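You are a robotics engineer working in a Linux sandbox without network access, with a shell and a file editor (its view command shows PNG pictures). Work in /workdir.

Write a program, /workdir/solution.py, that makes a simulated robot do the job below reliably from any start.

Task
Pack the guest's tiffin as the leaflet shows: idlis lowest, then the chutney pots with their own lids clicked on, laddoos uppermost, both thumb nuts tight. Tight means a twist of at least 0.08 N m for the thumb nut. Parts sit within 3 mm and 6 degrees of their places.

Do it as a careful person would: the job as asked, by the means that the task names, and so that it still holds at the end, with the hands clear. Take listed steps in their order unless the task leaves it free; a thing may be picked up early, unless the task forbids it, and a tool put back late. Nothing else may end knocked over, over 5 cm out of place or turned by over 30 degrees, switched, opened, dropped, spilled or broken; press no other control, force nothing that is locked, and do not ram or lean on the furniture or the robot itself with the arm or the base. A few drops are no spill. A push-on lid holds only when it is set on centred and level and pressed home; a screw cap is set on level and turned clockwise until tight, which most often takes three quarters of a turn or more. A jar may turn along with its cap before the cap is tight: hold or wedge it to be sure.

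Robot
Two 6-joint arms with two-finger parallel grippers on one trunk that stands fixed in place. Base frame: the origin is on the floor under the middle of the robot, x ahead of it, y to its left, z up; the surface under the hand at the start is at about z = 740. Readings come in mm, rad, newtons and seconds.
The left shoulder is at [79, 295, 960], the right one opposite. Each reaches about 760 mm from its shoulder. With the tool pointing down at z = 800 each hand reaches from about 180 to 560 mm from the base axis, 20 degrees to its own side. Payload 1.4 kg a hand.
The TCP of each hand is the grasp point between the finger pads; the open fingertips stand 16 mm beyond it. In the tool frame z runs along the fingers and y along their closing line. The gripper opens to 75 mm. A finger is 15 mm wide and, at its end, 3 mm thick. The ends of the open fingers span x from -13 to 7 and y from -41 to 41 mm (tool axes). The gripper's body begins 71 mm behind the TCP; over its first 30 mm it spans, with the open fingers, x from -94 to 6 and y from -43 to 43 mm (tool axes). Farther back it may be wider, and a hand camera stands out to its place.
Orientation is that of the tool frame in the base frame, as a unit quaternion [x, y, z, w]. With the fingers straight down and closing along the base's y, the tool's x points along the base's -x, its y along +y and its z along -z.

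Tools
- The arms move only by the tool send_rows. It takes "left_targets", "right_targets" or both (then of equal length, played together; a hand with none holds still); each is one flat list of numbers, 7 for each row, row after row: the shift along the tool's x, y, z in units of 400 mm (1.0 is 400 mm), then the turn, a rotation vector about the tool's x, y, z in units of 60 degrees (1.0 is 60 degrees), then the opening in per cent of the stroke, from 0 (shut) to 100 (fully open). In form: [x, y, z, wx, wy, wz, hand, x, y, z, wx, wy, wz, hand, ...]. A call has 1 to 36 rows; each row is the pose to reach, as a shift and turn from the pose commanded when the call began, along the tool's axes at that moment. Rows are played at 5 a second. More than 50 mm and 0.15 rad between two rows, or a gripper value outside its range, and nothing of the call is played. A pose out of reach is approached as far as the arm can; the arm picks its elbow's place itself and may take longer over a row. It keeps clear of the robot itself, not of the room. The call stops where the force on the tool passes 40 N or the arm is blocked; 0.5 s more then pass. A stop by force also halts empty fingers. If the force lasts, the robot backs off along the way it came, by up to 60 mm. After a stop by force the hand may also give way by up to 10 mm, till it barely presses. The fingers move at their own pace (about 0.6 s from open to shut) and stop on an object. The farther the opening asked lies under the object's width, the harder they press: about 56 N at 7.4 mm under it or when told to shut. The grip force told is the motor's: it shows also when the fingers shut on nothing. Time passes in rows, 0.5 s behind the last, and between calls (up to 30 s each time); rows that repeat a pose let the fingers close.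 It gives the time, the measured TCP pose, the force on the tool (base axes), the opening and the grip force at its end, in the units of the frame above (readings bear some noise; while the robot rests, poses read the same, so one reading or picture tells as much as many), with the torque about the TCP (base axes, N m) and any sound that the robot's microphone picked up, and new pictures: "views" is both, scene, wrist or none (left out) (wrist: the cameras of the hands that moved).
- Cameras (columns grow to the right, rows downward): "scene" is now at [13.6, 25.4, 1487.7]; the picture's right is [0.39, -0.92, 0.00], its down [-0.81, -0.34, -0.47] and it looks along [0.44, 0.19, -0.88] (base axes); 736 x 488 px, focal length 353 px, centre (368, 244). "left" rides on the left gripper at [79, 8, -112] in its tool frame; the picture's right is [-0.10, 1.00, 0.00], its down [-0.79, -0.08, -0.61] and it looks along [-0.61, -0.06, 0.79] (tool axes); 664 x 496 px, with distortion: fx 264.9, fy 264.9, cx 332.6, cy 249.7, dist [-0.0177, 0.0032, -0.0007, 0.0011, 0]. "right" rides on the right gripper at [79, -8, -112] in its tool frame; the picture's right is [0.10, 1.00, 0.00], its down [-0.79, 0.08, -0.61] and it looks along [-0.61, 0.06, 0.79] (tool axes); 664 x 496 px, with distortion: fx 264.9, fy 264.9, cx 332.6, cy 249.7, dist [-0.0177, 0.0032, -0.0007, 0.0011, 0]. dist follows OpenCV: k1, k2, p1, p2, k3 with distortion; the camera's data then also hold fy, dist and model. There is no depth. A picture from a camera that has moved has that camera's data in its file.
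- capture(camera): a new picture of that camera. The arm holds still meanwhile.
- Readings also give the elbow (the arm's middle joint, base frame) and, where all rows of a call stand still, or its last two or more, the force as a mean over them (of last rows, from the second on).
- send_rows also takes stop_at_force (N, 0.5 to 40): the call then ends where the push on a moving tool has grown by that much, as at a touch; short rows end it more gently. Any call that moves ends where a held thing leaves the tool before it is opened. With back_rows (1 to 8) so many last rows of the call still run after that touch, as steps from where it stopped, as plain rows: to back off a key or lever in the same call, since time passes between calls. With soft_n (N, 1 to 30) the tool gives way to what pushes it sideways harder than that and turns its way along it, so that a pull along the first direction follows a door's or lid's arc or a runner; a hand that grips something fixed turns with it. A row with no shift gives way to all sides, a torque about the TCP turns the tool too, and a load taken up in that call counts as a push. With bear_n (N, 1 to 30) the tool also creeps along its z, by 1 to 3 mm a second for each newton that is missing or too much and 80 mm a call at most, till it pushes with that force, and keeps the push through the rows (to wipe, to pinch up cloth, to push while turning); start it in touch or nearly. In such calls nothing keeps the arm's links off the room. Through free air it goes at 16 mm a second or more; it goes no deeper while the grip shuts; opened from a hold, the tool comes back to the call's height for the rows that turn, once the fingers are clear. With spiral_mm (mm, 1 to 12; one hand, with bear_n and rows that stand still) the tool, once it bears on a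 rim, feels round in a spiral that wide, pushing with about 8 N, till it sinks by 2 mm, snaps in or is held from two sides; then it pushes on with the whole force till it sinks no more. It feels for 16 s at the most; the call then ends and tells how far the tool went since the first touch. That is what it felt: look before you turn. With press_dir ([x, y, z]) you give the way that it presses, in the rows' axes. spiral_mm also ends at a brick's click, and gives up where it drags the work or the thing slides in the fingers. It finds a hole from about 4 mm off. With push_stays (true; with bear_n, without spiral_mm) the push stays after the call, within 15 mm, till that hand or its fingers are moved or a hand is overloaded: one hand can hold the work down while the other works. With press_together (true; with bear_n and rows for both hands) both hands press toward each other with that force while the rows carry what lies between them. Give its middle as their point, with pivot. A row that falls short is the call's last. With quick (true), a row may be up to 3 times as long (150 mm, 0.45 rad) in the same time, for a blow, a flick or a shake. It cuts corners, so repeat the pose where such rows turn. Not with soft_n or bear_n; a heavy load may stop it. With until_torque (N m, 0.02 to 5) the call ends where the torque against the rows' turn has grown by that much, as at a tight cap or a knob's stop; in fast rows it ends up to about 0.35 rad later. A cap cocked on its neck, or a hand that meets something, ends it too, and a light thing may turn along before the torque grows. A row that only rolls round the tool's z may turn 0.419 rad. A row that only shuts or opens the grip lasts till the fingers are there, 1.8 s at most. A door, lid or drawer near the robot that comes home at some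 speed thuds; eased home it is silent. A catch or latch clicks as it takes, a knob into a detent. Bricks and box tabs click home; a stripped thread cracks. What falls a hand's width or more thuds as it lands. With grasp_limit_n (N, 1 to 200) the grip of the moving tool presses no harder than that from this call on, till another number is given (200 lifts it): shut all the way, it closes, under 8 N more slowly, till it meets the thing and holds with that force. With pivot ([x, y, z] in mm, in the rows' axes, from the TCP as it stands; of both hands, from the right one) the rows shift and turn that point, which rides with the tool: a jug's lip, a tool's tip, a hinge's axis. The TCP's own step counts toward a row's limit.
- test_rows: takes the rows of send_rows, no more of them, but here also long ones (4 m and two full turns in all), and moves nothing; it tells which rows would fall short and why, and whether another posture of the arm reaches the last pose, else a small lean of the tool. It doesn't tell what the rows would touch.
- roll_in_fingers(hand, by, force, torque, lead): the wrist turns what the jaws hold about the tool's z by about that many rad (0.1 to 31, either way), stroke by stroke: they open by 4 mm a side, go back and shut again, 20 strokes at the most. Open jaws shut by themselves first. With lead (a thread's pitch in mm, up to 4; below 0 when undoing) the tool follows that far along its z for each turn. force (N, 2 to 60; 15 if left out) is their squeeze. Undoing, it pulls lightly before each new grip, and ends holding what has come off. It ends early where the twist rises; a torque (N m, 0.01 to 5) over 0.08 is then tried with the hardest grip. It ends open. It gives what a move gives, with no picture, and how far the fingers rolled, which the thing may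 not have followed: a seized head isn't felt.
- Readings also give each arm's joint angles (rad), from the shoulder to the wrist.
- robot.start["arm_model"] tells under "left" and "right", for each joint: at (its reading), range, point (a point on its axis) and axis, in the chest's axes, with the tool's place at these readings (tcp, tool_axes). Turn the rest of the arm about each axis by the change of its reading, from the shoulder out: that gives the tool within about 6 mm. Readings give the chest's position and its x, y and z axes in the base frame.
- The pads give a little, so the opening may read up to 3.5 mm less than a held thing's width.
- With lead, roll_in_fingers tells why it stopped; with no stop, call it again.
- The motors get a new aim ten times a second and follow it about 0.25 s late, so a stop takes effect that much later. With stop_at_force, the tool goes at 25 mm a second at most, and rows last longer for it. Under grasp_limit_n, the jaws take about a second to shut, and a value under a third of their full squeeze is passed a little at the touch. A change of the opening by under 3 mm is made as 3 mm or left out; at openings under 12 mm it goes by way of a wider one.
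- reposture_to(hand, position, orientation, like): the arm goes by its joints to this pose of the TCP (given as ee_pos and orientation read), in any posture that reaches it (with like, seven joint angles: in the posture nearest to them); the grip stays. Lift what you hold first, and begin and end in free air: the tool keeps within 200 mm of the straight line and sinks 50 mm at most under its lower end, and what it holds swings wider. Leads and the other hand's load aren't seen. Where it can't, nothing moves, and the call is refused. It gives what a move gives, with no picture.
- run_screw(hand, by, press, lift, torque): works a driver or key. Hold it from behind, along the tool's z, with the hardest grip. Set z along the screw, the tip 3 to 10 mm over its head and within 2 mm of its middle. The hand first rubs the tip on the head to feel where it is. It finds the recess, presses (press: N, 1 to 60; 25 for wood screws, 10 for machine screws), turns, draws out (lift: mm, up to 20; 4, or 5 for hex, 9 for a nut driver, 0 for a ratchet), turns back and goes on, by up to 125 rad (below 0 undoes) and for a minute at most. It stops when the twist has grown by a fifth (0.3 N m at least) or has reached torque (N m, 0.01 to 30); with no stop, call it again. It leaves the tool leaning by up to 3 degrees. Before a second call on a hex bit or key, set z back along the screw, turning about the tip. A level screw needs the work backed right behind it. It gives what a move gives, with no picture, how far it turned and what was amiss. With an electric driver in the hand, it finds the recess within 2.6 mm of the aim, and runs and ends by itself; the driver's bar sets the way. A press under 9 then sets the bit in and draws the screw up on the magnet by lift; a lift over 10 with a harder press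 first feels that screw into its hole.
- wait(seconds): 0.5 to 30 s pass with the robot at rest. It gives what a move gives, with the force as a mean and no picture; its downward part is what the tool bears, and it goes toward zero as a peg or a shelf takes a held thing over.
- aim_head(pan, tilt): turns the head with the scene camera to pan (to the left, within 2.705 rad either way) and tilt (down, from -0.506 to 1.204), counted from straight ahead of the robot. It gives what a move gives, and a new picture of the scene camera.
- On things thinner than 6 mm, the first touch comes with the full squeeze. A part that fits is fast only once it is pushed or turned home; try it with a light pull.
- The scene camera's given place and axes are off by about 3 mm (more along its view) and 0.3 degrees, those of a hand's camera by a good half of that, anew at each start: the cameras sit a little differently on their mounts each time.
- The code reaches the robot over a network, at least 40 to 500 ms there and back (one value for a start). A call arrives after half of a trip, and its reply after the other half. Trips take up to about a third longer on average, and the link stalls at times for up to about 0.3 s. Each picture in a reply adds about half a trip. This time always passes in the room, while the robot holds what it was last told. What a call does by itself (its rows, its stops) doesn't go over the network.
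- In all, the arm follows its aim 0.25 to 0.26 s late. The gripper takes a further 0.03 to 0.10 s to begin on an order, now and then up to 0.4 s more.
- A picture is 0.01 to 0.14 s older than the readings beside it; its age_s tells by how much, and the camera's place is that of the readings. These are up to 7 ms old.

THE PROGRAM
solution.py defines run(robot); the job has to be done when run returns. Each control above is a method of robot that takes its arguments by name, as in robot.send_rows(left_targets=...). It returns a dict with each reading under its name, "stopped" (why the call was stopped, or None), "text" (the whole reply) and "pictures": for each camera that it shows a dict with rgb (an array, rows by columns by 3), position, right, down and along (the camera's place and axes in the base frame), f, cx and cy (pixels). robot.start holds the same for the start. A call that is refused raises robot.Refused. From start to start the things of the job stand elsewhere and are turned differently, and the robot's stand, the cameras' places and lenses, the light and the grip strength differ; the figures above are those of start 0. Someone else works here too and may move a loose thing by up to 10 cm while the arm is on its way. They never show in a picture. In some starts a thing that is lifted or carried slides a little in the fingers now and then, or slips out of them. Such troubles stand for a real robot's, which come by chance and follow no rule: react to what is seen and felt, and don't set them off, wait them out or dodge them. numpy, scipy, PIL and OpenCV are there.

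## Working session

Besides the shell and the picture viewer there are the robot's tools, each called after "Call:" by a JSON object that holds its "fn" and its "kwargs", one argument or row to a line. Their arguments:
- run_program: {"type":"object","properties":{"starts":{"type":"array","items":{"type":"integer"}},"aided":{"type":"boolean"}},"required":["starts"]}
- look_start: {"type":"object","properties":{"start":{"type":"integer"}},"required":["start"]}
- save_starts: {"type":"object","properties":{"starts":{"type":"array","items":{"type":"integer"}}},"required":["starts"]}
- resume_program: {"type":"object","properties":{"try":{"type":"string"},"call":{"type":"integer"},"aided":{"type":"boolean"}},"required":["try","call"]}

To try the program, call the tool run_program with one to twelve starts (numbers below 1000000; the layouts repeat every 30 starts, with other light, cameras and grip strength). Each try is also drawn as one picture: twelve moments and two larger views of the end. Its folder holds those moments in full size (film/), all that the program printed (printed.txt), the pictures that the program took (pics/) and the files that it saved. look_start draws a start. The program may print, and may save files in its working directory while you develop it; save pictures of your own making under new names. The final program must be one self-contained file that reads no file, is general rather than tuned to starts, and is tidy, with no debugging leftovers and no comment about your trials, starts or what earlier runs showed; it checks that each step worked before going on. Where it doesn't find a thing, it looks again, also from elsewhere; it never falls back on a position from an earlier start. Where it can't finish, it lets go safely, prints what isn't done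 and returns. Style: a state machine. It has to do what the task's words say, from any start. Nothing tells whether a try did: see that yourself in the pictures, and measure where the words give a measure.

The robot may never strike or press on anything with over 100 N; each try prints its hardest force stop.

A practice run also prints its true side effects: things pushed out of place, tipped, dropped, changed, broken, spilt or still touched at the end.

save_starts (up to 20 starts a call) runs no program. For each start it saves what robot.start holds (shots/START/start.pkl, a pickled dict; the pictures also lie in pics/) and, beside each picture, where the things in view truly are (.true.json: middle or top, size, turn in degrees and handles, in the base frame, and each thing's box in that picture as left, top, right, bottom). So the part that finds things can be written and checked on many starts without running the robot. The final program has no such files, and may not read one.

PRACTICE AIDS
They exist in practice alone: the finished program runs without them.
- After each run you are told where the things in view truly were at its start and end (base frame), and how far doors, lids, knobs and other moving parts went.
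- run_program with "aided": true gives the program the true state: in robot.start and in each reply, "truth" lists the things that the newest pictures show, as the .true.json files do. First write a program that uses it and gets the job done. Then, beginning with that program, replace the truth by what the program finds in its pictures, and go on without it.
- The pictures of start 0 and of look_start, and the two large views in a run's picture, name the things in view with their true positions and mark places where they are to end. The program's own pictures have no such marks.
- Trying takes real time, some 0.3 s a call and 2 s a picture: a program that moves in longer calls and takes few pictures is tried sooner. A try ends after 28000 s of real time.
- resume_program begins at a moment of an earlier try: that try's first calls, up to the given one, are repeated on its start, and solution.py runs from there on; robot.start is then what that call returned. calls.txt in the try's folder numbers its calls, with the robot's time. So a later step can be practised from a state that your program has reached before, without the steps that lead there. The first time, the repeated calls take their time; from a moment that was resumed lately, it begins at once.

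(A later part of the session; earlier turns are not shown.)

```bash
cd /workdir && cat src/09_skills.py
```

```text
# ------------------------------------------------------------------ handling

FINGERTIPS = np.array([[0, 20, 10.0], [0, -20, 10.0]])
# Height of the underside of a part's holes above its foot.
HOLES_AT = {TIN: EAR_TOP - 3, LID: LID_TOP - 3, HANDLE: 0.0}
TIGHT = 0.15    # N m


def marks_of(kind):
    """Two points of a part that tell how well it lies."""
    x = ROD_X if kind.skin is None else 0.0
    return np.array([[x, 0, HOLES_AT.get(kind, 0.0)], [-x, 0, HOLES_AT.get(kind, 0.0)]])


class Worker(Arm):
    """What one hand can do with the parts.  Goals are functions, as every picture moves them a little."""

    def sight(self, thing):
        """Makes sure that a thing is still where the hand is heading."""
        before = thing.pose()
        if thing not in self.look() and thing.loose and thing.exposed > 0.45:
            thing.doubted = True
            raise Setback("the %s is not to be seen" % thing.kind.name)
        moved = twist_between(before, thing.pose())
        if norm(moved[3:]) > 10 or (thing.kind.skin is None and norm(moved[:3]) > 10 * DEG):
            raise Setback("the %s has moved" % thing.kind.name)

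    def grips(self, kind):
        width = GRIPS[kind].width
        return max(0.5 * width, width - 9, 1.8) < self.width < width + 6

    def load_marks(self):
        return carry(self.load.local, marks_of(self.load.kind))

    def pick(self, thing, grasp):
        kind, grip, packed = thing.kind, GRIPS[thing.kind], not thing.loose

        def goal(back):
            tool = thing.pose() @ grasp
            return shifted(tool, back * (UP if packed else -tool[:3, 2]))

        self.set_fingers(grip.width + (SNUG if packed else grip.gap), rows=1)
        self.go(hover_over(thing.pose() @ grasp, not packed))
        self.sight(thing)
        near = kind.height - grip.height + grip.depth + 4
        self.slide(goal(near), 10)
        self.sight(thing)
        self.settle(goal(near), FINGERTIPS, 2.0)
        self.slide(goal(0))
        if self.settle(goal(0), FINGERTIPS, 0.9) > 3:
            raise Setback("the fingers do not get down to the %s" % kind.name)
        self.set_fingers(0, grip.force, 3)
        if not self.grips(kind):
            raise Setback("the fingers missed the %s" % kind.name)
        in_hand = inverse(self.pose()) @ thing.pose()
        thing.pinch = carry(in_hand, pinch_of(kind, grasp)) * [1, 0, 1]
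        self.load = thing
        thing.reset(self.tool, shifted(in_hand, thing.pinch - carry(in_hand, pinch_of(kind, grasp))), np.zeros(6))
        thing.loosen(spread(2.5, 4.0, 1.0, 1.2) if kind.skin is None else spread(0.8, 0, 0.8, 1.0), thing.pinch)
        self.play([self.burdened(self.command, share) for share in (0.5, 1.0)])
        self.slide(shifted(self.pose(), 14 * UP))
        self.watch()
        if packed:
            self.rise()

    def watch(self, sliding=1.0):
        """Measures how the load sits in the fingers; gives all that was seen."""
        thing = self.load
        if not self.grips(thing.kind):
            raise Setback("the %s has slipped out" % thing.kind.name)
        thing.jolt(0.2 * sliding)
        for frame in self.world.of_kind(FRAME):
            frame.jolt(0.04)
        return self.look()

    def bring_over(self, base, target):
        """Carries the load over the pose target() on a base; gives the tool's pose for each height above that."""
        thing, clutter = self.load, Clutter(self.world)
        placed = plan_place(self, clutter, thing.kind, target(), thing.local)[1]
        if placed is None:
            raise Setback("the %s cannot be put in as it is held" % thing.kind.name)
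        variant, planned = inverse(target()) @ placed, target()

        def goal(height):
            return shifted(target() @ variant @ inverse(thing.local), height * UP)

        self.go(goal(rise_over(clutter, planned)))
        seen, tiffin = self.watch(2.0), self.world.tiffin()
        if base and not set(tiffin) & set(seen) and not set(tiffin) & set(self.watch()):
            tiffin[0].doubted = True
            raise Setback("the tiffin is not to be seen")
        if norm(target()[:3, 3] - planned[:3, 3]) > 10:
            return self.bring_over(base, target)
        return goal

    def line_up(self, goal, height, tolerance):
        """Brings the load exactly over its place."""
        if self.slide(goal(height + 1), 10)["stopped"] or self.miss(goal(height), FINGERTIPS) > 10:
            raise Setback("something is in the way of the %s" % self.load.kind.name)
        for _ in range(3):
            self.watch(0.4)
            if self.miss(goal(height), self.load_marks()) < 1.3 * tolerance:
                return
            self.settle(goal(height), self.load_marks(), tolerance, 3)

    def height_over(self, target):
        """How far the highest mark of the load still is above its place."""
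        marks = marks_of(self.load.kind)
        return (carry(self.load.pose(), marks) - carry(target(), marks))[:, 2].max()

    def let_go(self, base, wider):
        """Opens the fingers and rises clear."""
        self.play([self.burdened(self.command, share) for share in (-0.5, -1.0)])
        thing, self.load = self.load, None
        grip = GRIPS[thing.kind]
        self.set_fingers(max(self.width, grip.width) + wider, rows=3)
        thing.put_on(base)
        self.slide(shifted(self.pose(), (thing.kind.height - grip.height + grip.depth + 12) * UP))

    def set_down(self, base, target):
        """Puts the load on the table or into a tin."""
        over = self.bring_over(base, target)
        inward = unit((base.pose() - target())[:3, 3] * [1, 1, 0]) if base else np.zeros(3)

        def goal(height):
            return shifted(over(height), np.clip(height / 10, 0, 2.5) * inward)

        for height in (92, 44, 6) if base else (12,):
            if height + 8 < self.height_over(target):
                self.line_up(goal, height, 1.2 if height > 10 and base else 0.8 if base else 2.5)
        self.slide(goal(0))
        self.settle(goal(-0.3), self.load_marks(), 0.8 if base else 2.0, 3)
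        self.let_go(base, SNUG if base else 12)

    def thread(self, frame, target):
        """Lowers the load with its holes over the rods."""
        thing = self.load
        goal = self.bring_over(frame, target)
        entry = carry(frame.pose(), ROD_TOP * UP)[2] - carry(target(), marks_of(thing.kind))[:, 2].mean()
        within = entry - 12
        for attempt in range(6):
            if attempt and thing.doubted:
                self.measure_aside(goal(entry + 25))
            self.line_up(goal, entry + 4, 0.5)
            self.slide(goal(within), 2.5)
            self.watch()
            if self.height_over(target) < entry - 5:
                break
        else:
            raise Setback("the %s does not go onto the rods" % thing.kind.name)
        for height in np.linspace(within, 4, 2 + int(within / 60))[1:] if within > 10 else []:
            self.slide(goal(height), 8)
            self.watch()
        self.slide(goal(-1), 3)
        self.watch()
        for radius in (3, 5, 7):
            if self.height_over(target) > 2.5 and not thing.doubted:
                self.jiggle(radius)
                self.watch()
        self.let_go(frame, 10)

    def measure_aside(self, over):
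        """Holds the load over the bare table for a moment, where steel shows well."""
        self.slide(over, 10)
        aside = plan_backdrop(self, self.world, over)
        if aside is not None:
            self.go(aside)
            self.watch(3.0)
            self.go(over)

    def snap_on(self, pot, target):
        """Sets a lid on its pot and presses it home."""
        goal = self.bring_over(pot, target)
        for height in (30, 10):
            self.line_up(goal, height, 0.6)
        self.slide(goal(-1), 2)
        self.settle(goal(0), self.load_marks(), 0.8, 2)
        self.set_fingers(0, 28)
        start, foot = self.command, self.load_marks()[0]
        for low, high in itertools.pairwise((0, 13, 18, 23, 28, 33)):
            reply = self.play([self.bearing(start, force, foot) for force in [*np.linspace(low, high, 7)[1:], high]])
            if "snap" in reply["text"] or reply["stopped"]:
                break
        if not reply["stopped"]:
            self.play([self.bearing(start, force, foot) for force in np.linspace(high, 0, 7)])
        if "snap" not in reply["text"]:
            self.slide(goal(35))
            raise Setback("the %s does not click on" % self.load.kind.name)
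        self.let_go(pot, 5)

    def start_nut(self, frame, target):
        """Sets a nut on the end of its rod, where it sinks to the first turn of the thread."""
        goal = self.bring_over(frame, target)
        for _ in range(4):
            self.line_up(goal, NUT_SINKS + 4, 0.5)
            self.slide(goal(-2), 2)
            for radius in (0, 2, 3.5):
                if radius:
                    self.jiggle(radius)
                self.watch()
                if self.height_over(target) < NUT_SINKS / 2:
                    self.settle(goal(-0.5), self.load_marks(), 0.8, 2)
                    return self.let_go(frame, NUT_PLAY)
        raise Setback("the nut does not go onto its rod")

    def screw(self, nut, seat, stroke):
        """Turns a nut, stroke by stroke, until the twist rises at its seat (a height on the frame)."""
        def poses():
            return [shifted(tool, nut.pose()[:3, 3]) for tool in stroke]

        opening, advance = GRIPS[NUT].width + NUT_PLAY, LEAD * (len(stroke) - 1) / 36
        self.set_fingers(opening, rows=1)
        self.go(shifted(poses()[0], 45 * UP))
        self.look()
        self.slide(shifted(poses()[0], 14 * UP), 10)
        self.settle(shifted(poses()[0], 14 * UP), FINGERTIPS, 1.5, 3)
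        self.slide(poses()[0])
        for _ in range(int((nut.local[2, 3] - seat + 3) / advance) + 2):
            self.look()
            self.settle(poses()[0], FINGERTIPS, 1.2, 2)
            self.set_fingers(0, GRIPS[NUT].force)
            if not self.grips(NUT):
                raise Setback("the fingers missed the nut")
            start = yaw_of(self.pose())
            stopped = self.travel([poses()], 40, until_torque=TIGHT)["stopped"]
            turned = wrap(start - yaw_of(self.pose()) - 2.8) + 2.8
            self.set_fingers(opening)
            nut.local = shifted(nut.local, -LEAD * turned / (2 * np.pi) * UP)
            nut.belief.loosen(nut, spread(0, 0, 0, 0.1))
            nut.parent.jolt(0.3)
            if stopped and nut.local[2, 3] < seat + 2:
                return self.slide(shifted(self.pose(), 35 * UP))
            reached = min(int(turned / (10 * DEG) + 0.5), len(stroke) - 1)
            self.travel([[self.pose(), *poses()[reached::-1]]], 40)
        raise Setback("the nut does not get tight")

    def drag(self, thing, tool, shift):
        """Draws a flat thing over the table with the shut fingertips."""
        def goal(height):
            return shifted(thing.pose() @ tool, height * UP)

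        self.set_fingers(0, 10)
        self.go(goal(35))
        self.sight(thing)
        self.slide(goal(5))
        self.settle(goal(5), [SHUT_TIP], 1.5)
        self.slide(goal(0), 2)
        lag, start = twist_between(self.reading_for(goal(0)), self.command), goal(0)
        shares = np.r_[0, 0, 0, np.linspace(0, 1, 20), 1, 1]
        forces = np.r_[2, 4, np.full(22, 6), 0]
        self.play([self.bearing(nudged(self.reading_for(shifted(start, share * shift)), lag), force, SHUT_TIP)
                   for share, force in zip(shares, forces)])
        thing.local = shifted(thing.local, shift)
        thing.jolt(2.0)
        self.slide(shifted(self.pose(), 40 * UP))
        self.look()
```

```bash
cd /workdir && cat src/10_job.py
```

```text
# ------------------------------------------------------------------ the job

NUT_SEAT = TIN_SEAT + 3 * TIN_PITCH + KNOB_TOP + STRIP_TOP
PATIENCE = 8        # setbacks that one step may take, and as many detours
DETOUR_COST = 6.0   # of setting a thing down on the way to take it better


@dataclass(eq=False)
class Step:
    """One picture of the leaflet: a part goes to `place`, in the axes of the part that `base` brought."""
    kind: Kind
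    base: "Step" = None
    place: np.ndarray = None
    thing: Thing = None
    done: bool = False
    setbacks: int = 0
    detours: int = 0

    def target(self):
        return self.place if self.base is None else self.base.thing.pose() @ self.place

    def errors(self):
        """How far the part lies beside and above its place, and how far it leans."""
        off = self.thing.local[:3, 3] - self.place[:3, 3]
        return norm(off[:2]), off[2], tilt_of(self.thing.local)


def leaflet():
    steps = [frame := Step(FRAME)]

    def add(kind, base, z, radius=0.0, degrees=0):
        steps.append(Step(kind, base, pose(np.eye(3), radius * heading(degrees * DEG) + z * UP)))
        return steps[-1]

    tin = add(TIN, frame, TIN_SEAT)
    for degrees in (210, 330, 90):
        add(IDLI, tin, TIN_FLOOR, IDLI_RING, degrees)
    tin = add(TIN, frame, TIN_SEAT + TIN_PITCH)
    pots = [add(kind, tin, TIN_FLOOR, POT_RING, degrees) for kind, degrees in zip(POTS, (90, 270))]
    for kind, pot in zip(CAPS, pots):
        add(kind, pot, CAP_SEAT)
    tin = add(TIN, frame, TIN_SEAT + 2 * TIN_PITCH)
    for degrees in (45, 135, 225, 315):
        add(LADDOO, tin, TIN_FLOOR, LADDOO_RING, degrees)
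    add(LID, frame, TIN_SEAT + 3 * TIN_PITCH)
    add(HANDLE, frame, NUT_SEAT - STRIP_TOP)
    for degrees in (0, 180):
        add(NUT, frame, ROD_TOP - NUT_SINKS, ROD_X, degrees)
    return steps


@dataclass
class Move:
    """Bringing one thing to a step's place, or else to a spot on the table."""
    arm: Worker
    thing: Thing
    grasp: np.ndarray
    spot: np.ndarray = None


HEAD_VIEWS = ((0.55, 0.95), (-0.15, 1.0))
# x, y, yaw and pitch (degrees) from which each hand looks over its side of the table.
OVERVIEWS = {"left": ((400, 330, 0, 12), (380, 420, 25, 16), (330, 300, 75, 8), (330, 250, -80, 8), (400, 60, -35, 24)),
             "right": ((400, -200, 10, 12), (340, -260, -70, 8), (330, -200, 95, 8), (400, -20, 35, 24), (300, -80, 20, 0))}


class Job:
    """The state machine.  Each state is a method that does its work and returns the next state.

    survey -> choose -> fetch -> put_in -> check -> choose ... -> tighten -> finish
    choose may also lead to search, to drag, or by fetch to set_aside; a setback leads to recover.
    """

    def __init__(self, robot):
        self.robot, self.world = robot, World()
        self.arms = [Worker(robot, self.world, side) for side in SIDES]
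        self.head = Head(self.world)
        self.steps = leaflet()
        self.loose_nuts = [step for step in self.steps if step.kind is NUT]
        self.arm = self.move = None

    @property
    def step(self):
        return next((step for step in self.steps if not step.done), next(iter(self.loose_nuts), None))

    def run(self):
        state = self.survey
        while state is not None:
            state = self.attempt(state)

    def attempt(self, state):
        try:
            return state()
        except (Setback, self.robot.Refused) as setback:
            print("Setback:", setback)
            self.step.setbacks += 1
            return self.recover if self.step.setbacks < PATIENCE + 3 else self.finish

    def use(self, arm):
        """Gets the other hand out of the way."""
        for self.arm in self.arms:
            if self.arm is not arm:
                self.arm.park()
        self.arm = arm
        return arm

    def look_from_head(self, least=SURE):
        self.use(None)
        for pan, tilt in HEAD_VIEWS:
            picture = self.head.picture(self.robot.aim_head(pan=pan, tilt=tilt))
            self.world.follow(picture, self.head.camera)
            self.world.discover(picture, self.head.camera, self.world.unaccounted(), least)
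            yield picture

    def look_from_hand(self, arm, least=SURE):
        for x, y, yaw, pitch in OVERVIEWS[arm.side]:
            view = pose(tool_axes(yaw * DEG, pitch * DEG), [x, y, 960])
            if Clutter(self.world).gap_at(view, arm.shape()) > 10:
                self.use(arm).go(view)
                yield arm.look(least)

    def supply(self):
        """The things that could serve the present step."""
        if self.step.thing in self.world.things:
            return [self.step.thing]
        used = [step.thing for step in self.steps if step.done]
        spare = [thing for thing in self.world.of_kind(self.step.kind) if thing not in used]
        return [thing for thing in spare if not thing.loose] or [thing for thing in spare if not thing.doubted]

    def ready(self):
        """Whether it is known where the frame and a part for the present step are."""
        return self.supply() and self.steps[0].thing not in self.world.unaccounted()

    def plan(self, things, place, spot=None):
        """Picks the best hand, thing and grasp for filling a place, if there is any; gives each hand's plan."""
        plans = sorted((Transfer(arm, self.world, things, place) for arm in self.arms),
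                       key=lambda plan: plan.cost + 0.5 * plan.hand.parked)
        self.move = plans[0].thing and Move(plans[0].hand, plans[0].thing, plans[0].grasp, spot)
        return plans

    def put_aside(self, things, *reaches):
        """Plans to bring one of these things to a free spot in reach of a group of hands; the first groups are better."""
        self.step.detours += 1
        thing = things[0]
        for hands in reaches:
            for spot in plan_aside(self.world, hands, thing, self.steps[0].place):
                if self.plan(things, spot, spot)[0].cost < 15:
                    return self.fetch
        cost, tool, spot, arm = min(((*plan_drag(arm, self.world, thing), arm) for arm in self.arms), key=lambda plan: plan[0])
        if tool is None:
            thing.failed_grasps.clear()
            raise Setback("neither hand can take the %s" % thing.kind.name)
        self.move = Move(arm, thing, tool, spot)
        return self.drag

    # -------------------------------------------------------------- states

    def survey(self):
        """Finds the parts and the room, and calibrates both hands against them."""
        for arm in self.arms:
            arm.find_fingers(Picture(self.robot.start["pictures"][arm.side]))
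        for picture in self.look_from_head():
            self.world.room.take_in(picture, self.head.camera.pose())
        self.world.room.work_out(self.world.things)
        for arm in self.arms[::-1]:
            list(self.look_from_hand(arm))
        self.world.room.work_out(self.world.things)
        return self.search if self.world.unaccounted() else self.choose

    def search(self):
        """Looks again, and from elsewhere, for what is missing."""
        for least in (SURE, TRUSTED):
            for _ in itertools.chain(self.look_from_head(least), *(self.look_from_hand(arm, least) for arm in self.arms)):
                if not self.world.unaccounted():
                    return self.choose
            if self.ready():
                return self.choose
        self.step.setbacks += 2
        raise Setback("the %s is nowhere to be seen" % self.step.kind.name)

    def choose(self):
        """Plans the next move."""
        step, self.move = self.step, None
        if step is None or max(step.setbacks, step.detours) >= PATIENCE:
            return self.finish
        if step.done:
            return self.tighten
        if not self.ready():
            return self.search
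        if step.kind is FRAME:
            step.thing = self.supply()[0]
            step.place, in_the_way = plan_stand(self.world, self.arms, step.thing)
            if in_the_way:
                return self.put_aside(in_the_way[:1], self.arms, self.arms[:1], self.arms[1:])
            if np.allclose(step.place[:3, 3], step.thing.pose()[:3, 3]):
                step.thing.align_with(step.place)
                step.done = True
                return self.choose
        plans = self.plan(self.supply(), step.target())
        if self.move and (plans[0].cost < DETOUR_COST or step.detours > 1 or not self.move.thing.loose):
            return self.fetch
        handiest = min(plans, key=Transfer.ideal_cost)
        if self.move and plans[0].cost < handiest.ideal_cost() + DETOUR_COST:
            return self.fetch
        return self.put_aside(self.supply(), [handiest.hand], self.arms)

    def drag(self):
        move = self.move
        self.use(move.arm).drag(move.thing, move.grasp, move.spot[:3, 3] - move.thing.pose()[:3, 3])
        return self.choose

    def fetch(self):
        move = self.move
        move.thing.failed_grasps.append((move.arm, move.thing.pose() @ move.grasp))
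        self.use(move.arm).pick(move.thing, move.grasp)
        move.thing.failed_grasps.clear()
        return self.put_in if move.spot is None else self.set_aside

    def set_aside(self):
        self.arm.set_down(None, lambda: self.move.spot)
        self.arm.look()
        return self.choose

    def put_in(self):
        step, arm = self.step, self.arm
        base = step.base and step.base.thing
        if step.kind in HOLES_AT:
            arm.thread(base, step.target)
        elif step.kind in CAPS:
            arm.snap_on(base, step.target)
        elif step.kind is NUT:
            arm.start_nut(base, step.target)
        else:
            arm.set_down(base, step.target)
        step.thing = self.move.thing
        return self.check

    def check(self):
        """Looks whether the part rests at its place; if not, it is taken up again."""
        step, arm = self.step, self.arm
        seen = [step.thing in arm.look()]
        arm.rise()
        seen.append(arm.inspect(step.thing))
        if step.kind.skin is None:
            step.thing.align_with(step.place)
        if step.base is not None:
            aside, above, lean = step.errors()
            if step.kind in CAPS:
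                step.base.thing.local = shifted(step.base.thing.local, (step.thing.local[:3, 3] - step.place[:3, 3]) * [1, 1, 0])
                step.thing.local = step.place
            elif not any(seen) and step.kind is not HANDLE:
                self.world.lose(step.thing)
                raise Setback("the %s is not where it was put" % step.kind.name)
            elif any(seen) and (max(aside, above) > 2.8 + step.setbacks or (step.kind.skin is None and lean > 3 * DEG)):
                raise Setback("the %s does not sit right" % step.kind.name)
            step.thing.seat(step.place, step.kind in (*HOLES_AT, *CAPS, NUT))
        step.done = True
        return self.choose

    def tighten(self):
        step = self.step
        seat = step.target()[:3, 3] + (NUT_SEAT - step.place[2, 3]) * UP
        stroke, arm = max(((plan_stroke(arm, Clutter(self.world, [step.thing]), seat), arm) for arm in self.arms),
                          key=lambda plan: len(plan[0]))
        if len(stroke) < 3:
            raise Setback("neither hand has room to turn the nut")
        self.use(arm).screw(step.thing, NUT_SEAT, stroke)
        self.loose_nuts.remove(step)
        return self.choose

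    def recover(self):
        """Gets the hand free, and finds out how things stand."""
        arm = self.arm
        if arm is None:
            return self.choose
        if arm.load is not None and arm.grips(arm.load.kind):
            arm.rise()
            arm.watch(3.0)
            spots = plan_aside(self.world, [arm], arm.load, self.steps[0].place)
            self.move = Move(arm, arm.load, None, spots[self.step.setbacks % len(spots)])
            return self.set_aside
        if arm.load is not None:
            self.world.lose(arm.load)
            arm.load = None
        arm.set_fingers(arm.width + 5 if arm.opening < arm.width - 1 else arm.opening)
        arm.rise()
        arm.look()
        for tin in [step.thing for step in self.steps if step.kind is TIN and step.done][-1:]:
            if self.world.missing:
                arm.inspect(tin)
        return self.search if self.world.unaccounted() else self.choose

    def finish(self):
        """Lets go of everything, clears the hands away and tells what is not done."""
        for arm in self.arms:
            try:
                if arm.load is not None and arm.grips(arm.load.kind):
                    arm.lower_and_open()
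                arm.park()
            except (Setback, self.robot.Refused) as setback:
                print("Setback:", setback)
        for step in self.steps:
            if not step.done:
                print("Not done: putting in the", step.kind.name)
        for _ in self.loose_nuts:
            print("Not done: tightening a thumb nut")


def run(robot):
    Job(robot).run()
```

```bash
cd /workdir && cat src/01_geometry.py src/03_shapes.py
```

```text
"""Packs a three-tier tiffin carrier in the order of its leaflet.

The program is a state machine (see Job).  Every picture refines one estimate of
where the parts are and of how far the soft arms lie from their readings; every
move is planned against that estimate, and every step is checked before the next.
Lengths are in mm and angles in rad, in the robot's base frame.
"""
import functools
import itertools
from dataclasses import dataclass, replace

import cv2
import numpy as np
from scipy.spatial.transform import Rotation

# ------------------------------------------------------------------ geometry

DEG = np.pi / 180
UP = np.array([0.0, 0.0, 1.0])
TOOL_DOWN = np.diag([-1.0, 1.0, -1.0])
SIDES = ("left", "right")
TABLE_Z = 740.0


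def skew(v):
    return np.array([[0, -v[2], v[1]], [v[2], 0, -v[0]], [-v[1], v[0], 0.0]])


def rot(v):
    return cv2.Rodrigues(np.asarray(v, float))[0]


def rotvec(R):
    return Rotation.from_matrix(R).as_rotvec()


def rot_z(angle):
    c, s = np.cos(angle), np.sin(angle)
    return np.array([[c, -s, 0], [s, c, 0], [0, 0, 1.0]])


def pose(R, p):
    T = np.eye(4)
    T[:3, :3], T[:3, 3] = R, p
    return T


def inverse(T):
    return pose(T[:3, :3].T, -T[:3, :3].T @ T[:3, 3])


def carry(T, points):
    return np.asarray(points, float) @ T[:3, :3].T + T[:3, 3]


def shifted(T, shift):
    return pose(T[:3, :3], T[:3, 3] + shift)


def nudged(T, twist):
    """T turned about its own origin by twist[:3] and shifted by twist[3:], in the outer axes."""
    return pose(rot(twist[:3]) @ T[:3, :3], T[:3, 3] + twist[3:])


def twist_between(A, B):
    return np.r_[rotvec(B[:3, :3] @ A[:3, :3].T), B[:3, 3] - A[:3, 3]]


def blend(A, B, share):
    return nudged(A, share * twist_between(A, B))


def wrap(angle, period=2 * np.pi):
    return (angle + period / 2) % period - period / 2


def heading(angle):
    return np.array([np.cos(angle), np.sin(angle), 0.0])


def yaw_of(T):
    return np.arctan2(T[1, 0], T[0, 0])


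def tilt_of(T):
    return np.arccos(np.clip(T[2, 2], -1, 1))


def norm(v):
    return np.linalg.norm(v, axis=-1)


def unit(v):
    return v / (norm(v) + 1e-9)


def tool_axes(yaw, pitch=0.0):
    """Fingers down with the camera behind them, then pitched ahead about the closing line."""
    return rot_z(yaw) @ rot([0, -pitch, 0]) @ TOOL_DOWN


def lever(arm):
    """Carries a twist over to a point at the end of a rigid arm."""
    A = np.eye(6)
    A[3:, :3] = -skew(arm)
    return A


def in_axes(T):
    """Turns a twist given in the axes of T into the outer axes."""
    return np.kron(np.eye(2), T[:3, :3])


class Chain:
    """Kinematics of one arm: a swivel, three parallel hinges and a wrist of two crossing axes."""

    MOVING = [0, 1, 3, 4, 5, 6]

    def __init__(self, start, side):
        model = start["arm_model"][side]
        chest = pose(np.array(start["chest axes"], float).T, start["chest position"])
        self.at = np.array(model["at"])[self.MOVING]
        self.limits = np.array(model["range"])[self.MOVING]
        self.points = carry(chest, np.array(model["point"])[self.MOVING])
        axes = np.array(model["axis"])[self.MOVING] @ chest[:3, :3].T
        self.axes = axes / norm(axes)[:, None]
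        R = Rotation.from_matrix(np.array(model["tool_axes"]).T).as_matrix()
        self.tool = chest @ pose(R, model["tcp"])
        self.base = self.points[0]
        self.wrist = self.points[5] + self.axes[5] * (self.axes[5] @ (self.points[4] - self.points[5]))

    def frames(self, q):
        """The tool's pose, and a point on each joint's axis with its direction."""
        R, p = np.eye(3), np.zeros(3)
        points, axes = np.empty((6, 3)), np.empty((6, 3))
        for j, turn in enumerate(q - self.at):
            points[j], axes[j] = R @ self.points[j] + p, R @ self.axes[j]
            R = R @ rot(self.axes[j] * turn)
            p = points[j] - R @ self.points[j]
        return pose(R, p) @ self.tool, points, axes

    def forward(self, q):
        return self.frames(q)[0]

    def angles(self, poses):
        """Swivel, shoulder, elbow, pitch, sweep and roll for tool poses, counted from arbitrary zeros."""
        moved = poses @ inverse(self.tool)
        R = moved[..., :3, :3]
        wrist = R @ self.wrist + moved[..., :3, 3] - self.base
        spindle, mark = R @ self.axes[5], R @ self.axes[4]
        swivel = np.arctan2(wrist[..., 1], wrist[..., 0])
        out = np.stack([np.cos(swivel), np.sin(swivel), 0 * swivel], axis=-1)
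        across = np.cross(UP, out)
        sweep = np.cross(across, spindle)
        sweep /= norm(sweep)[..., None] + 1e-9

        def flat(v, along):
            return np.sum(v * along, axis=-1) + 1j * v[..., 2]

        rest = np.cross(self.axes[1], UP)
        shoulder, elbow, hinge, end, pointer = flat(np.array(
            [*(self.points[1:4] - self.base), self.wrist - self.base, self.axes[4]]), rest)
        pitch = flat(sweep, out) / pointer
        span = flat(wrist, out) - pitch * (end - hinge) - shoulder
        upper, lower = abs(elbow - shoulder), abs(hinge - elbow)
        with np.errstate(invalid="ignore"):
            bend = np.arccos((abs(span) ** 2 - upper ** 2 - lower ** 2) / (2 * upper * lower))
        lift = np.angle(span) + np.arctan2(lower * np.sin(bend), upper + lower * np.cos(bend))
        roll = np.arctan2(np.sum(np.cross(sweep, mark) * spindle, axis=-1), np.sum(sweep * mark, axis=-1))
        return np.stack([swivel * self.axes[0, 2], -lift, bend, lift - bend - np.angle(pitch),
                         np.arccos(np.clip(np.sum(across * spindle, axis=-1), -1, 1)), roll], axis=-1)

    def solve(self, poses):
        """Joint angles for any array of tool poses; not a number where the arm is too short."""
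        middle = self.limits.mean(axis=1)
        return middle + wrap(self.angles(poses) - self.angles(self.tool) + self.at - middle)

    def leeway(self, q):
        """How far joint angles stay from the ends of their ranges and from a stretched elbow."""
        room = np.minimum(q - self.limits[:, 0], self.limits[:, 1] - q).min(axis=-1)
        bend = q[..., 2] - self.at[2] + self.angles(self.tool)[2]
        return np.nan_to_num(np.minimum(room, (bend - 0.25) / 2), nan=-1.0)


# ------------------------------------------------------------------ the parts
# A part's origin is the middle of its foot; its x axis runs through its holes.

ROD_X, ROD_RADIUS, ROD_TOP = 64.1, 3.0, 165.5
PLATE_RADIUS, PLATE_TOP = 54.7, 4.7
TIN_RADIUS, TIN_TOP, EAR_TOP = 52.3, 45.9, 37.5
EAR_RADIUS, HOLE_RADIUS = 9.4, 4.1
LID_TOP, KNOB_RADIUS, KNOB_TOP = 7.2, 11.0, 25.0
STRIP_TOP, GRIP_Z, GRIP_RADIUS = 4.0, 36.0, 7.0
# Heights at which a part comes to rest, above the foot of the one that bears it.
TIN_SEAT, TIN_PITCH, TIN_FLOOR, CAP_SEAT = 5.4, 40.0, 3.6, 21.5
NUT_SINKS, LEAD = 4.2, 1.0      # onto its rod before the thread takes, and with each turn
TRAY_Z = TABLE_Z + 4.0
IDLI_RING, POT_RING, LADDOO_RING = 26.0, 23.0, 26.5     # of their places, from the middle of a tin


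def arc(x, z, radius, start=0.0, stop=2 * np.pi, spacing=2.0, inward=False):
    """Points, outward normals and tangents (three columns each) of a level arc about (x, 0, z)."""
    count = max(3, int(abs(stop - start) * radius / spacing))
    angles = start + (stop - start) * (np.arange(count) + 0.5) / count
    out = np.c_[np.cos(angles), np.sin(angles), np.zeros(count)]
    return np.c_[out * radius + [x, 0, z], -out if inward else out, np.cross(UP, out)]


def edges(corners, spacing, facing=UP):
    """The same for straight edges that have the part on their left when seen from `facing`."""
    rows = []
    for a, b in itertools.pairwise(np.array(corners, float)):
        count, along = max(2, int(norm(b - a) / spacing)), (b - a) / norm(b - a)
        points = a + np.outer((np.arange(count) + 0.5) / count, b - a)
        rows.append(np.c_[points, np.tile(np.r_[np.cross(along, facing), along], (count, 1))])
    return np.vstack(rows)


def both_ends(*pieces):
    half = np.vstack(pieces)
    return np.vstack([half, half * np.tile([-1, -1, 1], 3)])


def eared_disc(z, ear_z):
    return both_ends(arc(0, z, TIN_RADIUS, 13 * DEG, 167 * DEG, 4.0),
                     arc(ROD_X, ear_z, EAR_RADIUS, -110 * DEG, 110 * DEG),
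                     arc(ROD_X, ear_z, HOLE_RADIUS, inward=True))


def turned(profile):
    """Points all over a solid of revolution, from (radius, height) pairs."""
    return np.vstack([arc(0, z, radius, spacing=radius / 8)[:, :3] for radius, z in profile])


def drum(radius, low, high, x=0.0, bore=-1e3, rounding=0.0):
    """An upright solid, hollow from `bore` in, of which the parts' bulk is made up."""
    return x, bore, radius, low, high, rounding


def drum_pair(radius, low, high, x=ROD_X):
    return [drum(radius, low, high, x), drum(radius, low, high, -x)]


def skin_of(drums, margin=0.0):
    """Points all over the walls of such solids."""
    return np.vstack([arc(x, z, radius + margin, spacing=min(8.0, radius))[:, :3] for x, _, radius, low, high, _ in drums
                      for z in np.linspace(low, high, 2 + int((high - low) / 12))])


@dataclass(eq=False)
class Kind:
    name: str
    colour: str
    count: int = 1
    face: float = 0.0             # height at which its outline is looked for
    drums: list = None
    outline: np.ndarray = None    # flat parts: the top face's edge
    skin: np.ndarray = None       # round parts: points of the surface
    floor: float = TABLE_Z        # where its foot lies at first

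    @property
    def radius(self):
        return max(abs(x) + radius for x, _, radius, *_ in self.drums)

    @property
    def food(self):
        return self.floor == TRAY_Z

    @property
    def height(self):
        return max(high for *_, high, _ in self.drums)

    def bulk(self):
        return skin_of(self.drums)

    def in_shade(self):
        """How it looks inside a tin, where an upright wall is too dark to show."""
        *_, radius, _, top, rounding = self.drums[0]
        return self if rounding or self.skin is None else replace(self, outline=arc(0, top, radius, spacing=2.5))


FRAME = Kind("frame", "steel", 1, PLATE_TOP,
             [drum(PLATE_RADIUS, 0, PLATE_TOP), *drum_pair(13, 0, PLATE_TOP), *drum_pair(ROD_RADIUS, 0, ROD_TOP)],
             outline=both_ends(arc(0, PLATE_TOP, PLATE_RADIUS, 15 * DEG, 165 * DEG, 4.0),
                               edges([(x, y, PLATE_TOP) for x, y in ((57, -11.3), (74.6, -11.3), (74.6, 11.3), (57, 11.3))], 2.5)))
TIN = Kind("tin", "steel", 3, TIN_TOP,
           [drum(TIN_RADIUS, 0, TIN_TOP, bore=TIN_RADIUS - 3), *drum_pair(EAR_RADIUS, EAR_TOP - 3, EAR_TOP)],
           outline=eared_disc(TIN_TOP, EAR_TOP))
LID = Kind("lid", "steel", 1, LID_TOP,
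           [drum(TIN_RADIUS, 0, LID_TOP), drum(KNOB_RADIUS, 0, KNOB_TOP), *drum_pair(EAR_RADIUS, 0, LID_TOP)],
           outline=eared_disc(LID_TOP, LID_TOP))
HANDLE = Kind("handle", "steel", 1, STRIP_TOP,
              [*(drum(GRIP_RADIUS, 0, GRIP_Z + GRIP_RADIUS, x) for x in range(-16, 17, 8)),
               *drum_pair(4, 0, GRIP_Z + 3, 26), *drum_pair(4, 0, GRIP_Z, 32),
               *(drum(12, 0, STRIP_TOP, x) for x in range(-65, 66, 13))],
              outline=both_ends(edges([(x, y, STRIP_TOP) for x, y in ((-75, -11), (75, -11), (75, 11))], 3.0),
                                arc(ROD_X, STRIP_TOP, 3.8, inward=True)))
IDLI = Kind("idli", "white", 3, 10.0, [drum(20, 0, 20, rounding=9)], floor=TRAY_Z,
            skin=turned([(5 + 15 * np.cos(a), 10 + 10 * np.sin(a)) for a in np.arange(-60, 76, 15) * DEG]))
LADDOO = Kind("laddoo", "orange", 4, 17.0, [drum(16.5, 0, 31, rounding=12)], floor=TRAY_Z,
              skin=turned([(15.8 * np.cos(a), 15.2 + 16 * np.sin(a)) for a in np.arange(-4, 76, 13) * DEG]))
NUT = Kind("thumb nut", "brass", 2, 7.0, [drum(12, 0, 12)], skin=turned([(11.3, 1.4), (11.5, 11.5)]))
POTS = [Kind(name, colour, 1, 15.0, [drum(18, 0, 28)], skin=turned([(17.2, 1.4), (18.0, 28)]))
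        for name, colour in (("green pot", "olive"), ("red pot", "salmon"))]
CAPS = [Kind(colour + " pot lid", colour, 1, 6.0, [drum(20, 0, 10)], skin=turned([(20.0, 0), (20.0, 10)]))
        for colour in ("green", "red")]
KINDS = [FRAME, TIN, LID, HANDLE, IDLI, LADDOO, NUT, *POTS, *CAPS]

# ------------------------------------------------------------------ the hand (tool axes)

STROKE, FINGER_X, FINGER_END = 75.0, 6.3, 15.6
SHUT_TIP = np.array([1.0, 0.0, FINGER_END])
GRIPPER_MIDDLE = np.array([-35.0, 0.0, -100.0])
# Sections through a finger: z, x of its back edge, thickness.
FINGER = np.array([[FINGER_END, -4.7, 2.6], [0, -19, 5.5], [-11, -29, 7.6], [-20, -37.5, 11],
                   [-36, -54, 17], [-47, -90, 22], [-62, -92, 22]])
# Boxes of the left gripper's body, its motor, the wrist, the camera and its stalk: low and high corner.
HAND_BOXES = np.array([[[-94, -44.5, -101], [6, 44.5, -62]], [[-74, -30, -160], [-14, 30, -101]],
                       [[-84, -40, -280], [2, 40, -160]], [[68, -7, -139], [103, 23, -101]],
                       [[-14, 0, -132], [68, 15, -115]]], float)
PALM = np.array([[-92, -44.5, -62], [6, 44.5, -49]], float)
FOREARM_RADIUS, WRIST_MOTOR_RADIUS = 42.0, 29.5
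# The outline that the wrist camera sees of a fully open finger.
FINGER_OUTLINE = edges([(-37.5, 38.7, -20.7), (-28.6, 38.1, -10.6), (-19.1, 37.5, 0.1), (-12.1, 37.3, 7.3),
                        (-4.7, 37.3, 15.5), (5.6, 37.3, 15.5), (6.3, 39.8, 15.6), (6.1, 41.3, 8.3),
                        (6.1, 42.8, -0.1), (6.2, 44.8, -11.2), (6.4, 48.3, -20.5)], 2.5, np.array([-0.6, 0.25, 0.76]))
FINGERS = Kind("fingers", "dark", outline=np.vstack([FINGER_OUTLINE, FINGER_OUTLINE * np.tile([1, -1, 1], 3)]))


def finger_section(z, width):
    """Corners of the cut at z through the finger on the +y side."""
    back, thickness = (np.interp(-z, -FINGER[:, 0], column) for column in FINGER.T[1:])
    return np.array([[back, width / 2, z], [FINGER_X, width / 2, z],
                     [FINGER_X, width / 2 + thickness, z], [back, width / 2 + thickness, z]])


def along_loop(corners, spacing):
    return edges([*corners, corners[0]], spacing)[:, :3]


@functools.cache
def hand_points(width):
    """Points all over the hand, closest together at the fingertips."""
    cuts = [finger_section(z, width) for z in (FINGER_END, 11, 6, 0, -6, -12, -19, -26, -33, -40, -47, -55)]
    finger = np.vstack([*cuts, *(along_loop(cut, 8.0) for cut in cuts)])
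    points = [finger, finger * [1, -1, 1]]
    for (low, high), spacing in zip(HAND_BOXES, (9, 12, 25, 9, 10)):
        grid = np.stack(np.meshgrid(*(np.linspace(a, b, int((b - a) / spacing) + 2) for a, b in zip(low, high))), -1)
        points.append(grid[np.any((grid == low) | (grid == high), axis=-1)])
    return np.vstack(points)


class Shape:
    """An arm's bulk: its hand at one opening, and what that holds."""

    def __init__(self, hand, width, load=None):
        self.chain, self.width = hand.chain, width
        self.mirror = np.array([1, 1 if hand.side == "left" else -1, 1])
        self.points = hand_points(round(width)) * self.mirror
        if load is not None:
            self.points = np.vstack([self.points, carry(load.local, load.kind.bulk)])

    def distances(self, tool, points):
        """The distances of points in the room from the solid hand, wrist and forearm."""
        local = carry(inverse(tool), points) * self.mirror
        x, y, z = local.T
        back, thickness = (np.interp(-z, -FINGER[:, 0], column) for column in FINGER.T[1:])
        y = np.abs(y) - self.width / 2
        finger = np.maximum([back - x, -y, z - FINGER_END], [x - FINGER_X, y - thickness, FINGER[-1, 0] - z]).T
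        beyond = np.array([finger] + [np.maximum(low - local, local - high) for low, high in (*HAND_BOXES, PALM)])
        least = (norm(np.maximum(beyond, 0)) + np.minimum(beyond.max(axis=-1), 0)).min(axis=0)
        if tool[2, 3] - 240 * tool[2, 2] < points[:, 2].max() + 130 and np.isfinite(q := self.chain.solve(tool)).all():
            _, joints, axes = self.chain.frames(q)
            for start, end, radius in ((joints[2], joints[3], FOREARM_RADIUS),
                                       (joints[4], joints[4] + 35 * axes[4], WRIST_MOTOR_RADIUS)):
                least = np.minimum(least, norm(points - np.linspace(start, end, 12)[:, None]).min(axis=0) - radius)
        return least
```

```bash
cd /workdir && cat src/08_arm.py src/05_belief.py
```

```text
# ------------------------------------------------------------------ moving

class Setback(Exception):
    """A step did not go as planned."""


class Arm(Hand):
    """Moves one hand to true poses, and keeps the estimate up to date while it does."""

    MOST_ROWS = 36
    STRAY_PACE = 0.014      # rad a row: the readings cannot follow a faster change of the elbow's error
    USUAL_LAG = spread(0.4, 0.4, 2.0, 2.2)
    STIFFNESS = np.array([80, 80, 80, 10, 10, 10]) * 1e3    # of the joints, N mm per rad

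    def __init__(self, robot, world, side):
        super().__init__(world, robot.start, side)
        self.robot, self.reply = robot, robot.start
        self.command = self.chain.tool
        self.opening = STROKE
        self.load = None
        self.parked = False

    def pose(self):
        return self.tool.pose()

    def take(self, reply):
        self.reply = reply
        self.read(reply)
        if reply["stopped"] or "out of reach" in reply["text"]:
            self.command = self.linkage.reading
        return reply

    def play(self, commands, opening=None, **options):
        """Sends commanded poses as rows, up to the first stop."""
        self.parked = False
        self.opening = self.opening if opening is None else float(np.clip(opening, 0, STROKE))
        path = [self.command]
        for command in commands:
            twist = twist_between(path[-1], command)
            count = int(max(norm(twist[3:]) / 45, norm(twist[:3]) / 0.14)) + 1
            path += [blend(path[-1], command, (k + 1) / count) for k in range(count)]
        for first in range(1, len(path), self.MOST_ROWS):
            rows, origin = [], inverse(self.command)
            for self.command in path[first:first + self.MOST_ROWS]:
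                step = origin @ self.command
                rows += [*step[:3, 3] / 400, *rotvec(step[:3, :3]) / (60 * DEG), 100 * self.opening / STROKE]
            reply = self.take(self.robot.send_rows(**{self.side + "_targets": [float(v) for v in rows]}, **options))
            if reply["stopped"]:
                break
        return self.reply

    def reading_for(self, true):
        return self.linkage.reading_for(true @ inverse(self.tool.local))

    def lag(self):
        """How far the command is ahead of the tool, beyond what the load calls for."""
        return twist_between(self.burdened(self.linkage.reading), self.command)

    def travel(self, legs, stride=28.0, lead=np.zeros(6), **options):
        """Follows legs of true poses, easing in and out of each, with the command ahead by the twist `lead`."""
        commands = []
        for leg in legs:
            steps = np.array([twist_between(a, b) for a, b in itertools.pairwise(leg)])
            way = np.r_[0, np.cumsum(np.max([norm(steps[:, 3:]), 300 * norm(steps[:, :3]),
                                             stride * np.abs(np.diff(self.linkage.straying(leg))) / self.STRAY_PACE], axis=0))]
            if way[-1] < 0.5:
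                continue
            count = int(way[-1] / stride + 2.5)
            speeds = np.minimum(np.minimum(np.arange(count), np.arange(count)[::-1]) + 1, 3)
            for station in np.interp(np.cumsum(speeds) / speeds.sum() * way[-1], way, np.arange(len(leg))):
                index = min(int(station), len(leg) - 2)
                true = nudged(leg[index], steps[index] * (station - index))
                commands.append(nudged(self.burdened(self.reading_for(true)), lead))
        return self.play(commands + commands[-1:], **options) if commands else self.reply

    def slide(self, goal, stride=6.0, **options):
        """Goes straight and slowly to a pose nearby."""
        lead = np.clip(0.5 * self.lag(), -self.USUAL_LAG, self.USUAL_LAG)
        lead[5] = np.clip(goal[2, 3] - self.pose()[2, 3], -self.USUAL_LAG[5], self.USUAL_LAG[5])
        return self.travel([straight(self.pose(), goal, 10.0)], stride, lead, **options)

    def miss(self, goal, marks):
        """How far points on the tool lie from where they would at the goal, sideways counting most."""
        return norm((carry(self.pose(), marks) - carry(goal, marks)) * [1, 1, 0.5]).max()

    def settle(self, goal, marks, tolerance=0.5, tries=5):
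        """Works off the lag of the soft joints, unless something holds the hand back."""
        for _ in range(tries):
            if self.miss(goal, marks) < tolerance or self.lag()[3:] @ unit(goal[:3, 3] - self.pose()[:3, 3]) > 9:
                break
            twist = 0.7 * twist_between(self.pose(), goal)
            twist *= min(1.0, 6.0 / max(norm(twist[3:]), 100 * norm(twist[:3])))
            self.play([nudged(self.command, twist * share) for share in (0.5, 1.0, 1.0)])
        return self.miss(goal, marks)

    def jiggle(self, radius):
        """Circles the load, bearing down a little, so that it drops into what it has caught on."""
        middle = shifted(self.command, -1.5 * UP)
        self.play([shifted(middle, radius * heading(a * DEG)) for a in range(0, 361, 30)] + [middle, middle])

    def shape(self):
        return Shape(self, max(self.width, self.opening), self.load)

    def go(self, goal):
        """Goes to a pose by a way that is clear of everything."""
        legs = plan_route(self, Clutter(self.world), self.pose(), goal, self.shape())
        if legs is None:
            raise Setback("no clear way for the %s hand" % self.side)
        if self.travel(legs)["stopped"]:
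            raise Setback("the %s hand was stopped: %s" % (self.side, self.reply["stopped"]))

    def set_fingers(self, opening, force=200, rows=2):
        return self.play([self.command] * rows, opening, grasp_limit_n=force)

    def bearing(self, start, force, point):
        """The command that makes the soft joints bear down on a point of the tool where `start` holds them."""
        q = self.chain.solve(start)
        if np.isnan(q).any():
            return start
        _, points, axes = self.chain.frames(q)
        moments = np.sum(np.cross(carry(start, point) - points, -force * UP) * axes, axis=1)
        return self.chain.forward(q + moments / self.STIFFNESS)

    def burdened(self, command, share=1.0):
        """The same for holding up the load."""
        if self.load is None:
            return command
        return self.bearing(command, -share * GRIPS[self.load.kind].weight, self.load.local[:3, 3])

    def look(self, least=SURE):
        """Takes a picture and learns from it; gives the things that it shows."""
        picture = self.picture(self.play([self.command], views="wrist"))
        found = self.world.follow(picture, self.camera)
        if self.calibrated:
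            found.update(self.world.discover(picture, self.camera, self.world.unaccounted(), least))
        for tin in [thing for thing in found if thing.kind is TIN and isinstance(thing.parent, Thing)]:
            found.update(self.world.rummage(picture, self.camera, tin))
        return found

    def inspect(self, thing):
        """Looks down on a thing from close above; tells whether it was seen."""
        view = plan_view_of(self, Clutter(self.world), carry(thing.pose(), thing.kind.height * UP))
        if view is not None:
            self.go(view)
        return thing in self.look()

    def rise(self):
        """Goes straight up until the hand and its load are clear of all around them."""
        clutter, shape = Clutter(self.world), self.shape()
        ways = np.array([shifted(self.pose(), height * UP) for height in range(20, 220, 20)])
        ways = ways[np.cumprod(np.isfinite(strain(self, ways[None]))) > 0]
        if len(ways):
            self.slide(next((T for T in ways[1:] if clutter.gap_at(T, shape) > 15), ways[-1]), 10)

    def lower_and_open(self):
        """Lets the load go on whatever is under it."""
        self.slide(shifted(self.pose(), (TABLE_Z - self.load.pose()[2, 3]) * UP), stop_at_force=8)
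        self.load = None
        self.set_fingers(self.width + 10, rows=3)
        self.rise()

    def park(self):
        """Goes high up, out of the other arm's way and the head's view."""
        if not self.parked:
            self.go(pose(tool_axes(0, 80 * DEG), self.chain.base * [1, 1, 0] + [330, 0, 1270]))
            self.parked = True


# ------------------------------------------------------------------ estimation

class Belief:
    """A Kalman filter's joint covariance.  The estimates themselves live in their owners."""

    def __init__(self):
        self.P = np.zeros((0, 0))
        self.owners = []

    def enrol(self, owner, sigmas):
        start = len(self.P)
        owner.slot = slice(start, start + len(sigmas))
        self.P = np.pad(self.P, (0, len(sigmas)))
        self.owners.append(owner)
        self.loosen(owner, sigmas)

    def loosen(self, owner, sigmas):
        self.P[owner.slot, owner.slot] += np.diag(np.square(sigmas))

    def fade(self, owner, kept, sigmas):
        """Keeps only a share of what is known about an error that wanders."""
        self.P[owner.slot] *= kept
        self.P[:, owner.slot] *= kept
        self.loosen(owner, np.sqrt(1 - kept ** 2) * np.asarray(sigmas))

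    def redefine(self, owner, slopes):
        """Makes an owner's error the given linear function of all errors."""
        self.P[owner.slot] = slopes @ self.P
        self.P[:, owner.slot] = self.P @ slopes.T

    def surprises(self, measures):
        """For each measure (slopes, misfit), how badly it agrees with the belief and all the others."""
        H, misfit = np.vstack([m[0] for m in measures]), np.concatenate([m[1] for m in measures])
        weight = np.linalg.inv(H @ self.P @ H.T + np.eye(len(H)))
        pull, ends = weight @ misfit, np.cumsum([0] + [len(m[1]) for m in measures])
        return [pull[a:b] @ np.linalg.solve(weight[a:b, a:b], pull[a:b]) for a, b in zip(ends, ends[1:])]

    def update(self, measure):
        """Takes in a measurement of unit noise; measure() gives its slopes and misfit as things stand."""
        taken = np.zeros(len(self.P))
        for _ in range(3):
            H, misfit = measure()
            gain = np.linalg.solve(H @ self.P @ H.T + np.eye(len(H)), H @ self.P).T
            step = gain @ (misfit + H @ taken) - taken
            for owner in self.owners:
                owner.correct(step[owner.slot])
            taken += step
            if np.abs(step).max() < 0.5:
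                break
        self.P -= gain @ H @ self.P
        self.P = (self.P + self.P.T) / 2


def spread(tilt, yaw, side, height):
    """Standard deviations of a twist, from degrees and mm."""
    return np.array([tilt * DEG, tilt * DEG, yaw * DEG, side, side, height])


class Body:
    """A rigid body whose pose on its parent (or in the room) is uncertain."""

    def __init__(self, belief, parent, local, sigmas):
        self.belief, self.parent, self.local = belief, parent, local
        belief.enrol(self, sigmas)

    def correct(self, step):
        self.local = nudged(self.local, step)

    def pose(self):
        return self.local if self.parent is None else self.parent.pose() @ self.local

    def slopes(self):
        """How this body's twist in the room depends on all errors."""
        if self.parent is None:
            J, axes = np.zeros((6, len(self.belief.P))), np.eye(6)
        else:
            above = self.parent.pose()
            J, axes = lever(above[:3, :3] @ self.local[:3, 3]) @ self.parent.slopes(), in_axes(above)
        J[:, self.slot] += axes
        return J

    def seen_from(self, other):
        """This body's pose in the axes of another, and the slopes of that."""
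        mine = self.pose()
        if other is None:
            return mine, self.slopes()
        theirs = other.pose()
        J = self.slopes() - lever(mine[:3, 3] - theirs[:3, 3]) @ other.slopes()
        return inverse(theirs) @ mine, in_axes(theirs).T @ J

    def doubt(self, other=None):
        """Standard deviations of this body's twist in the axes of another."""
        J = self.seen_from(other)[1]
        return np.sqrt(np.sum(J @ self.belief.P * J, axis=1))

    def pass_to(self, parent, sigmas):
        """Rides on another parent from now on; the change may have shifted it."""
        self.local, J = self.seen_from(parent)
        self.parent = parent
        self.belief.redefine(self, J)
        self.belief.loosen(self, sigmas)

    def reset(self, parent, local, sigmas):
        self.parent, self.local = parent, local
        self.belief.fade(self, 0.0, sigmas)

    def loosen(self, sigmas, pivot):
        """Allows for a turn about a point (parent's axes), and for a shift."""
        root = lever(self.local[:3, 3] - pivot) * sigmas
        self.belief.P[self.slot, self.slot] += root @ root.T


class Linkage:
    """Tells where an arm's tool truly is: its joints are off their zeros, sag and have play.

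    The errors are six joint offsets, the sag of three joints, the swivel's play, and the base's lean and shift.
    """

    PLAY = 0.12 * DEG
    WRIST_LEVER = 250.0     # the readings make up for most of the way that the wrist strays
    USUAL = np.r_[np.array([0, 0, 0, 0, 0, 0, 0.38, 0.95, 0, 0.1, 0, -0.7]) * DEG, 0, 0, 1]
    SIGMAS = np.r_[np.array([0.35, 0.4, 0.4, 2.8, 2.1, 2.4, 0.12, 0.3, 0.4, 0.03, 0.2, 0.4]) * DEG, 3.5, 4.0, 2.0]

    def __init__(self, belief, chain):
        self.belief, self.chain = belief, chain
        self.errors = self.USUAL
        self.q, self.reading, self.flank, self.memo = chain.at, chain.tool, 0.0, None
        belief.enrol(self, self.SIGMAS)

    def correct(self, step):
        self.errors, self.memo = self.errors + step, None

    def read(self, q, reading):
        swing = self.chain.angles(reading)[0] - self.chain.angles(self.reading)[0]
        self.flank = np.clip(self.flank - swing / self.PLAY, -1, 1)
        self.q, self.reading, self.memo = q, reading, None

    def bent(self, q, reading):
        """The true pose for a reading, and how its twist depends on the errors."""
        nominal, points, axes = self.chain.frames(q)
        loads = np.sum(np.cross(carry(nominal, GRIPPER_MIDDLE) - points, -UP) * axes, axis=1) / 300
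        at_joints, at_base = np.zeros((2, 6, len(self.errors)))
        at_joints[:, :10] = np.c_[np.eye(6), np.diag(loads)[:, [1, 3, 4]], np.eye(6)[0] * self.flank]
        at_base[[0, 1, 3, 4, 5], 10:] = np.eye(5)
        at_joints[0, 4], at_base[3, 3] = 0.28, self.WRIST_LEVER
        true, points, axes = self.chain.frames(q + at_joints @ self.errors)
        true, base = true @ inverse(nominal) @ reading, pose(np.eye(3), self.chain.base)
        turning = np.c_[axes, np.cross(axes, true[:3, 3] - points)].T
        J = turning @ at_joints + lever(true[:3, 3] - self.chain.base) @ at_base
        return nudged(base, at_base @ self.errors) @ inverse(base) @ true, J

    def postures(self, poses):
        """For any array of true poses, the joint angles as they truly are and as they will read."""
        moved = np.array(poses)
        moved[..., :3, 3] -= self.errors[12:] + [self.WRIST_LEVER * self.errors[3], 0, 0]
        return np.array([self.chain.solve(poses), self.chain.solve(moved) - self.errors[:6]])

    def straying(self, poses):
        """How far the elbow is off its reading there; this grows as the arm stretches out."""
        true, read = self.postures(poses)[..., 2]
        return np.nan_to_num(true - read, nan=0.4)

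    def reading_for(self, true):
        """What the arm must read for its tool to be truly at this pose."""
        reading = true
        for _ in range(3):
            q = self.chain.solve(reading)
            if np.isnan(q).any():
                break
            reading = reading @ inverse(self.bent(q, reading)[0]) @ true
        return reading

    def pose(self):
        self.memo = self.memo or self.bent(self.q, self.reading)
        return self.memo[0]

    def slopes(self):
        self.pose()
        J = np.zeros((6, len(self.belief.P)))
        J[:, self.slot] = self.memo[1]
        return J
```

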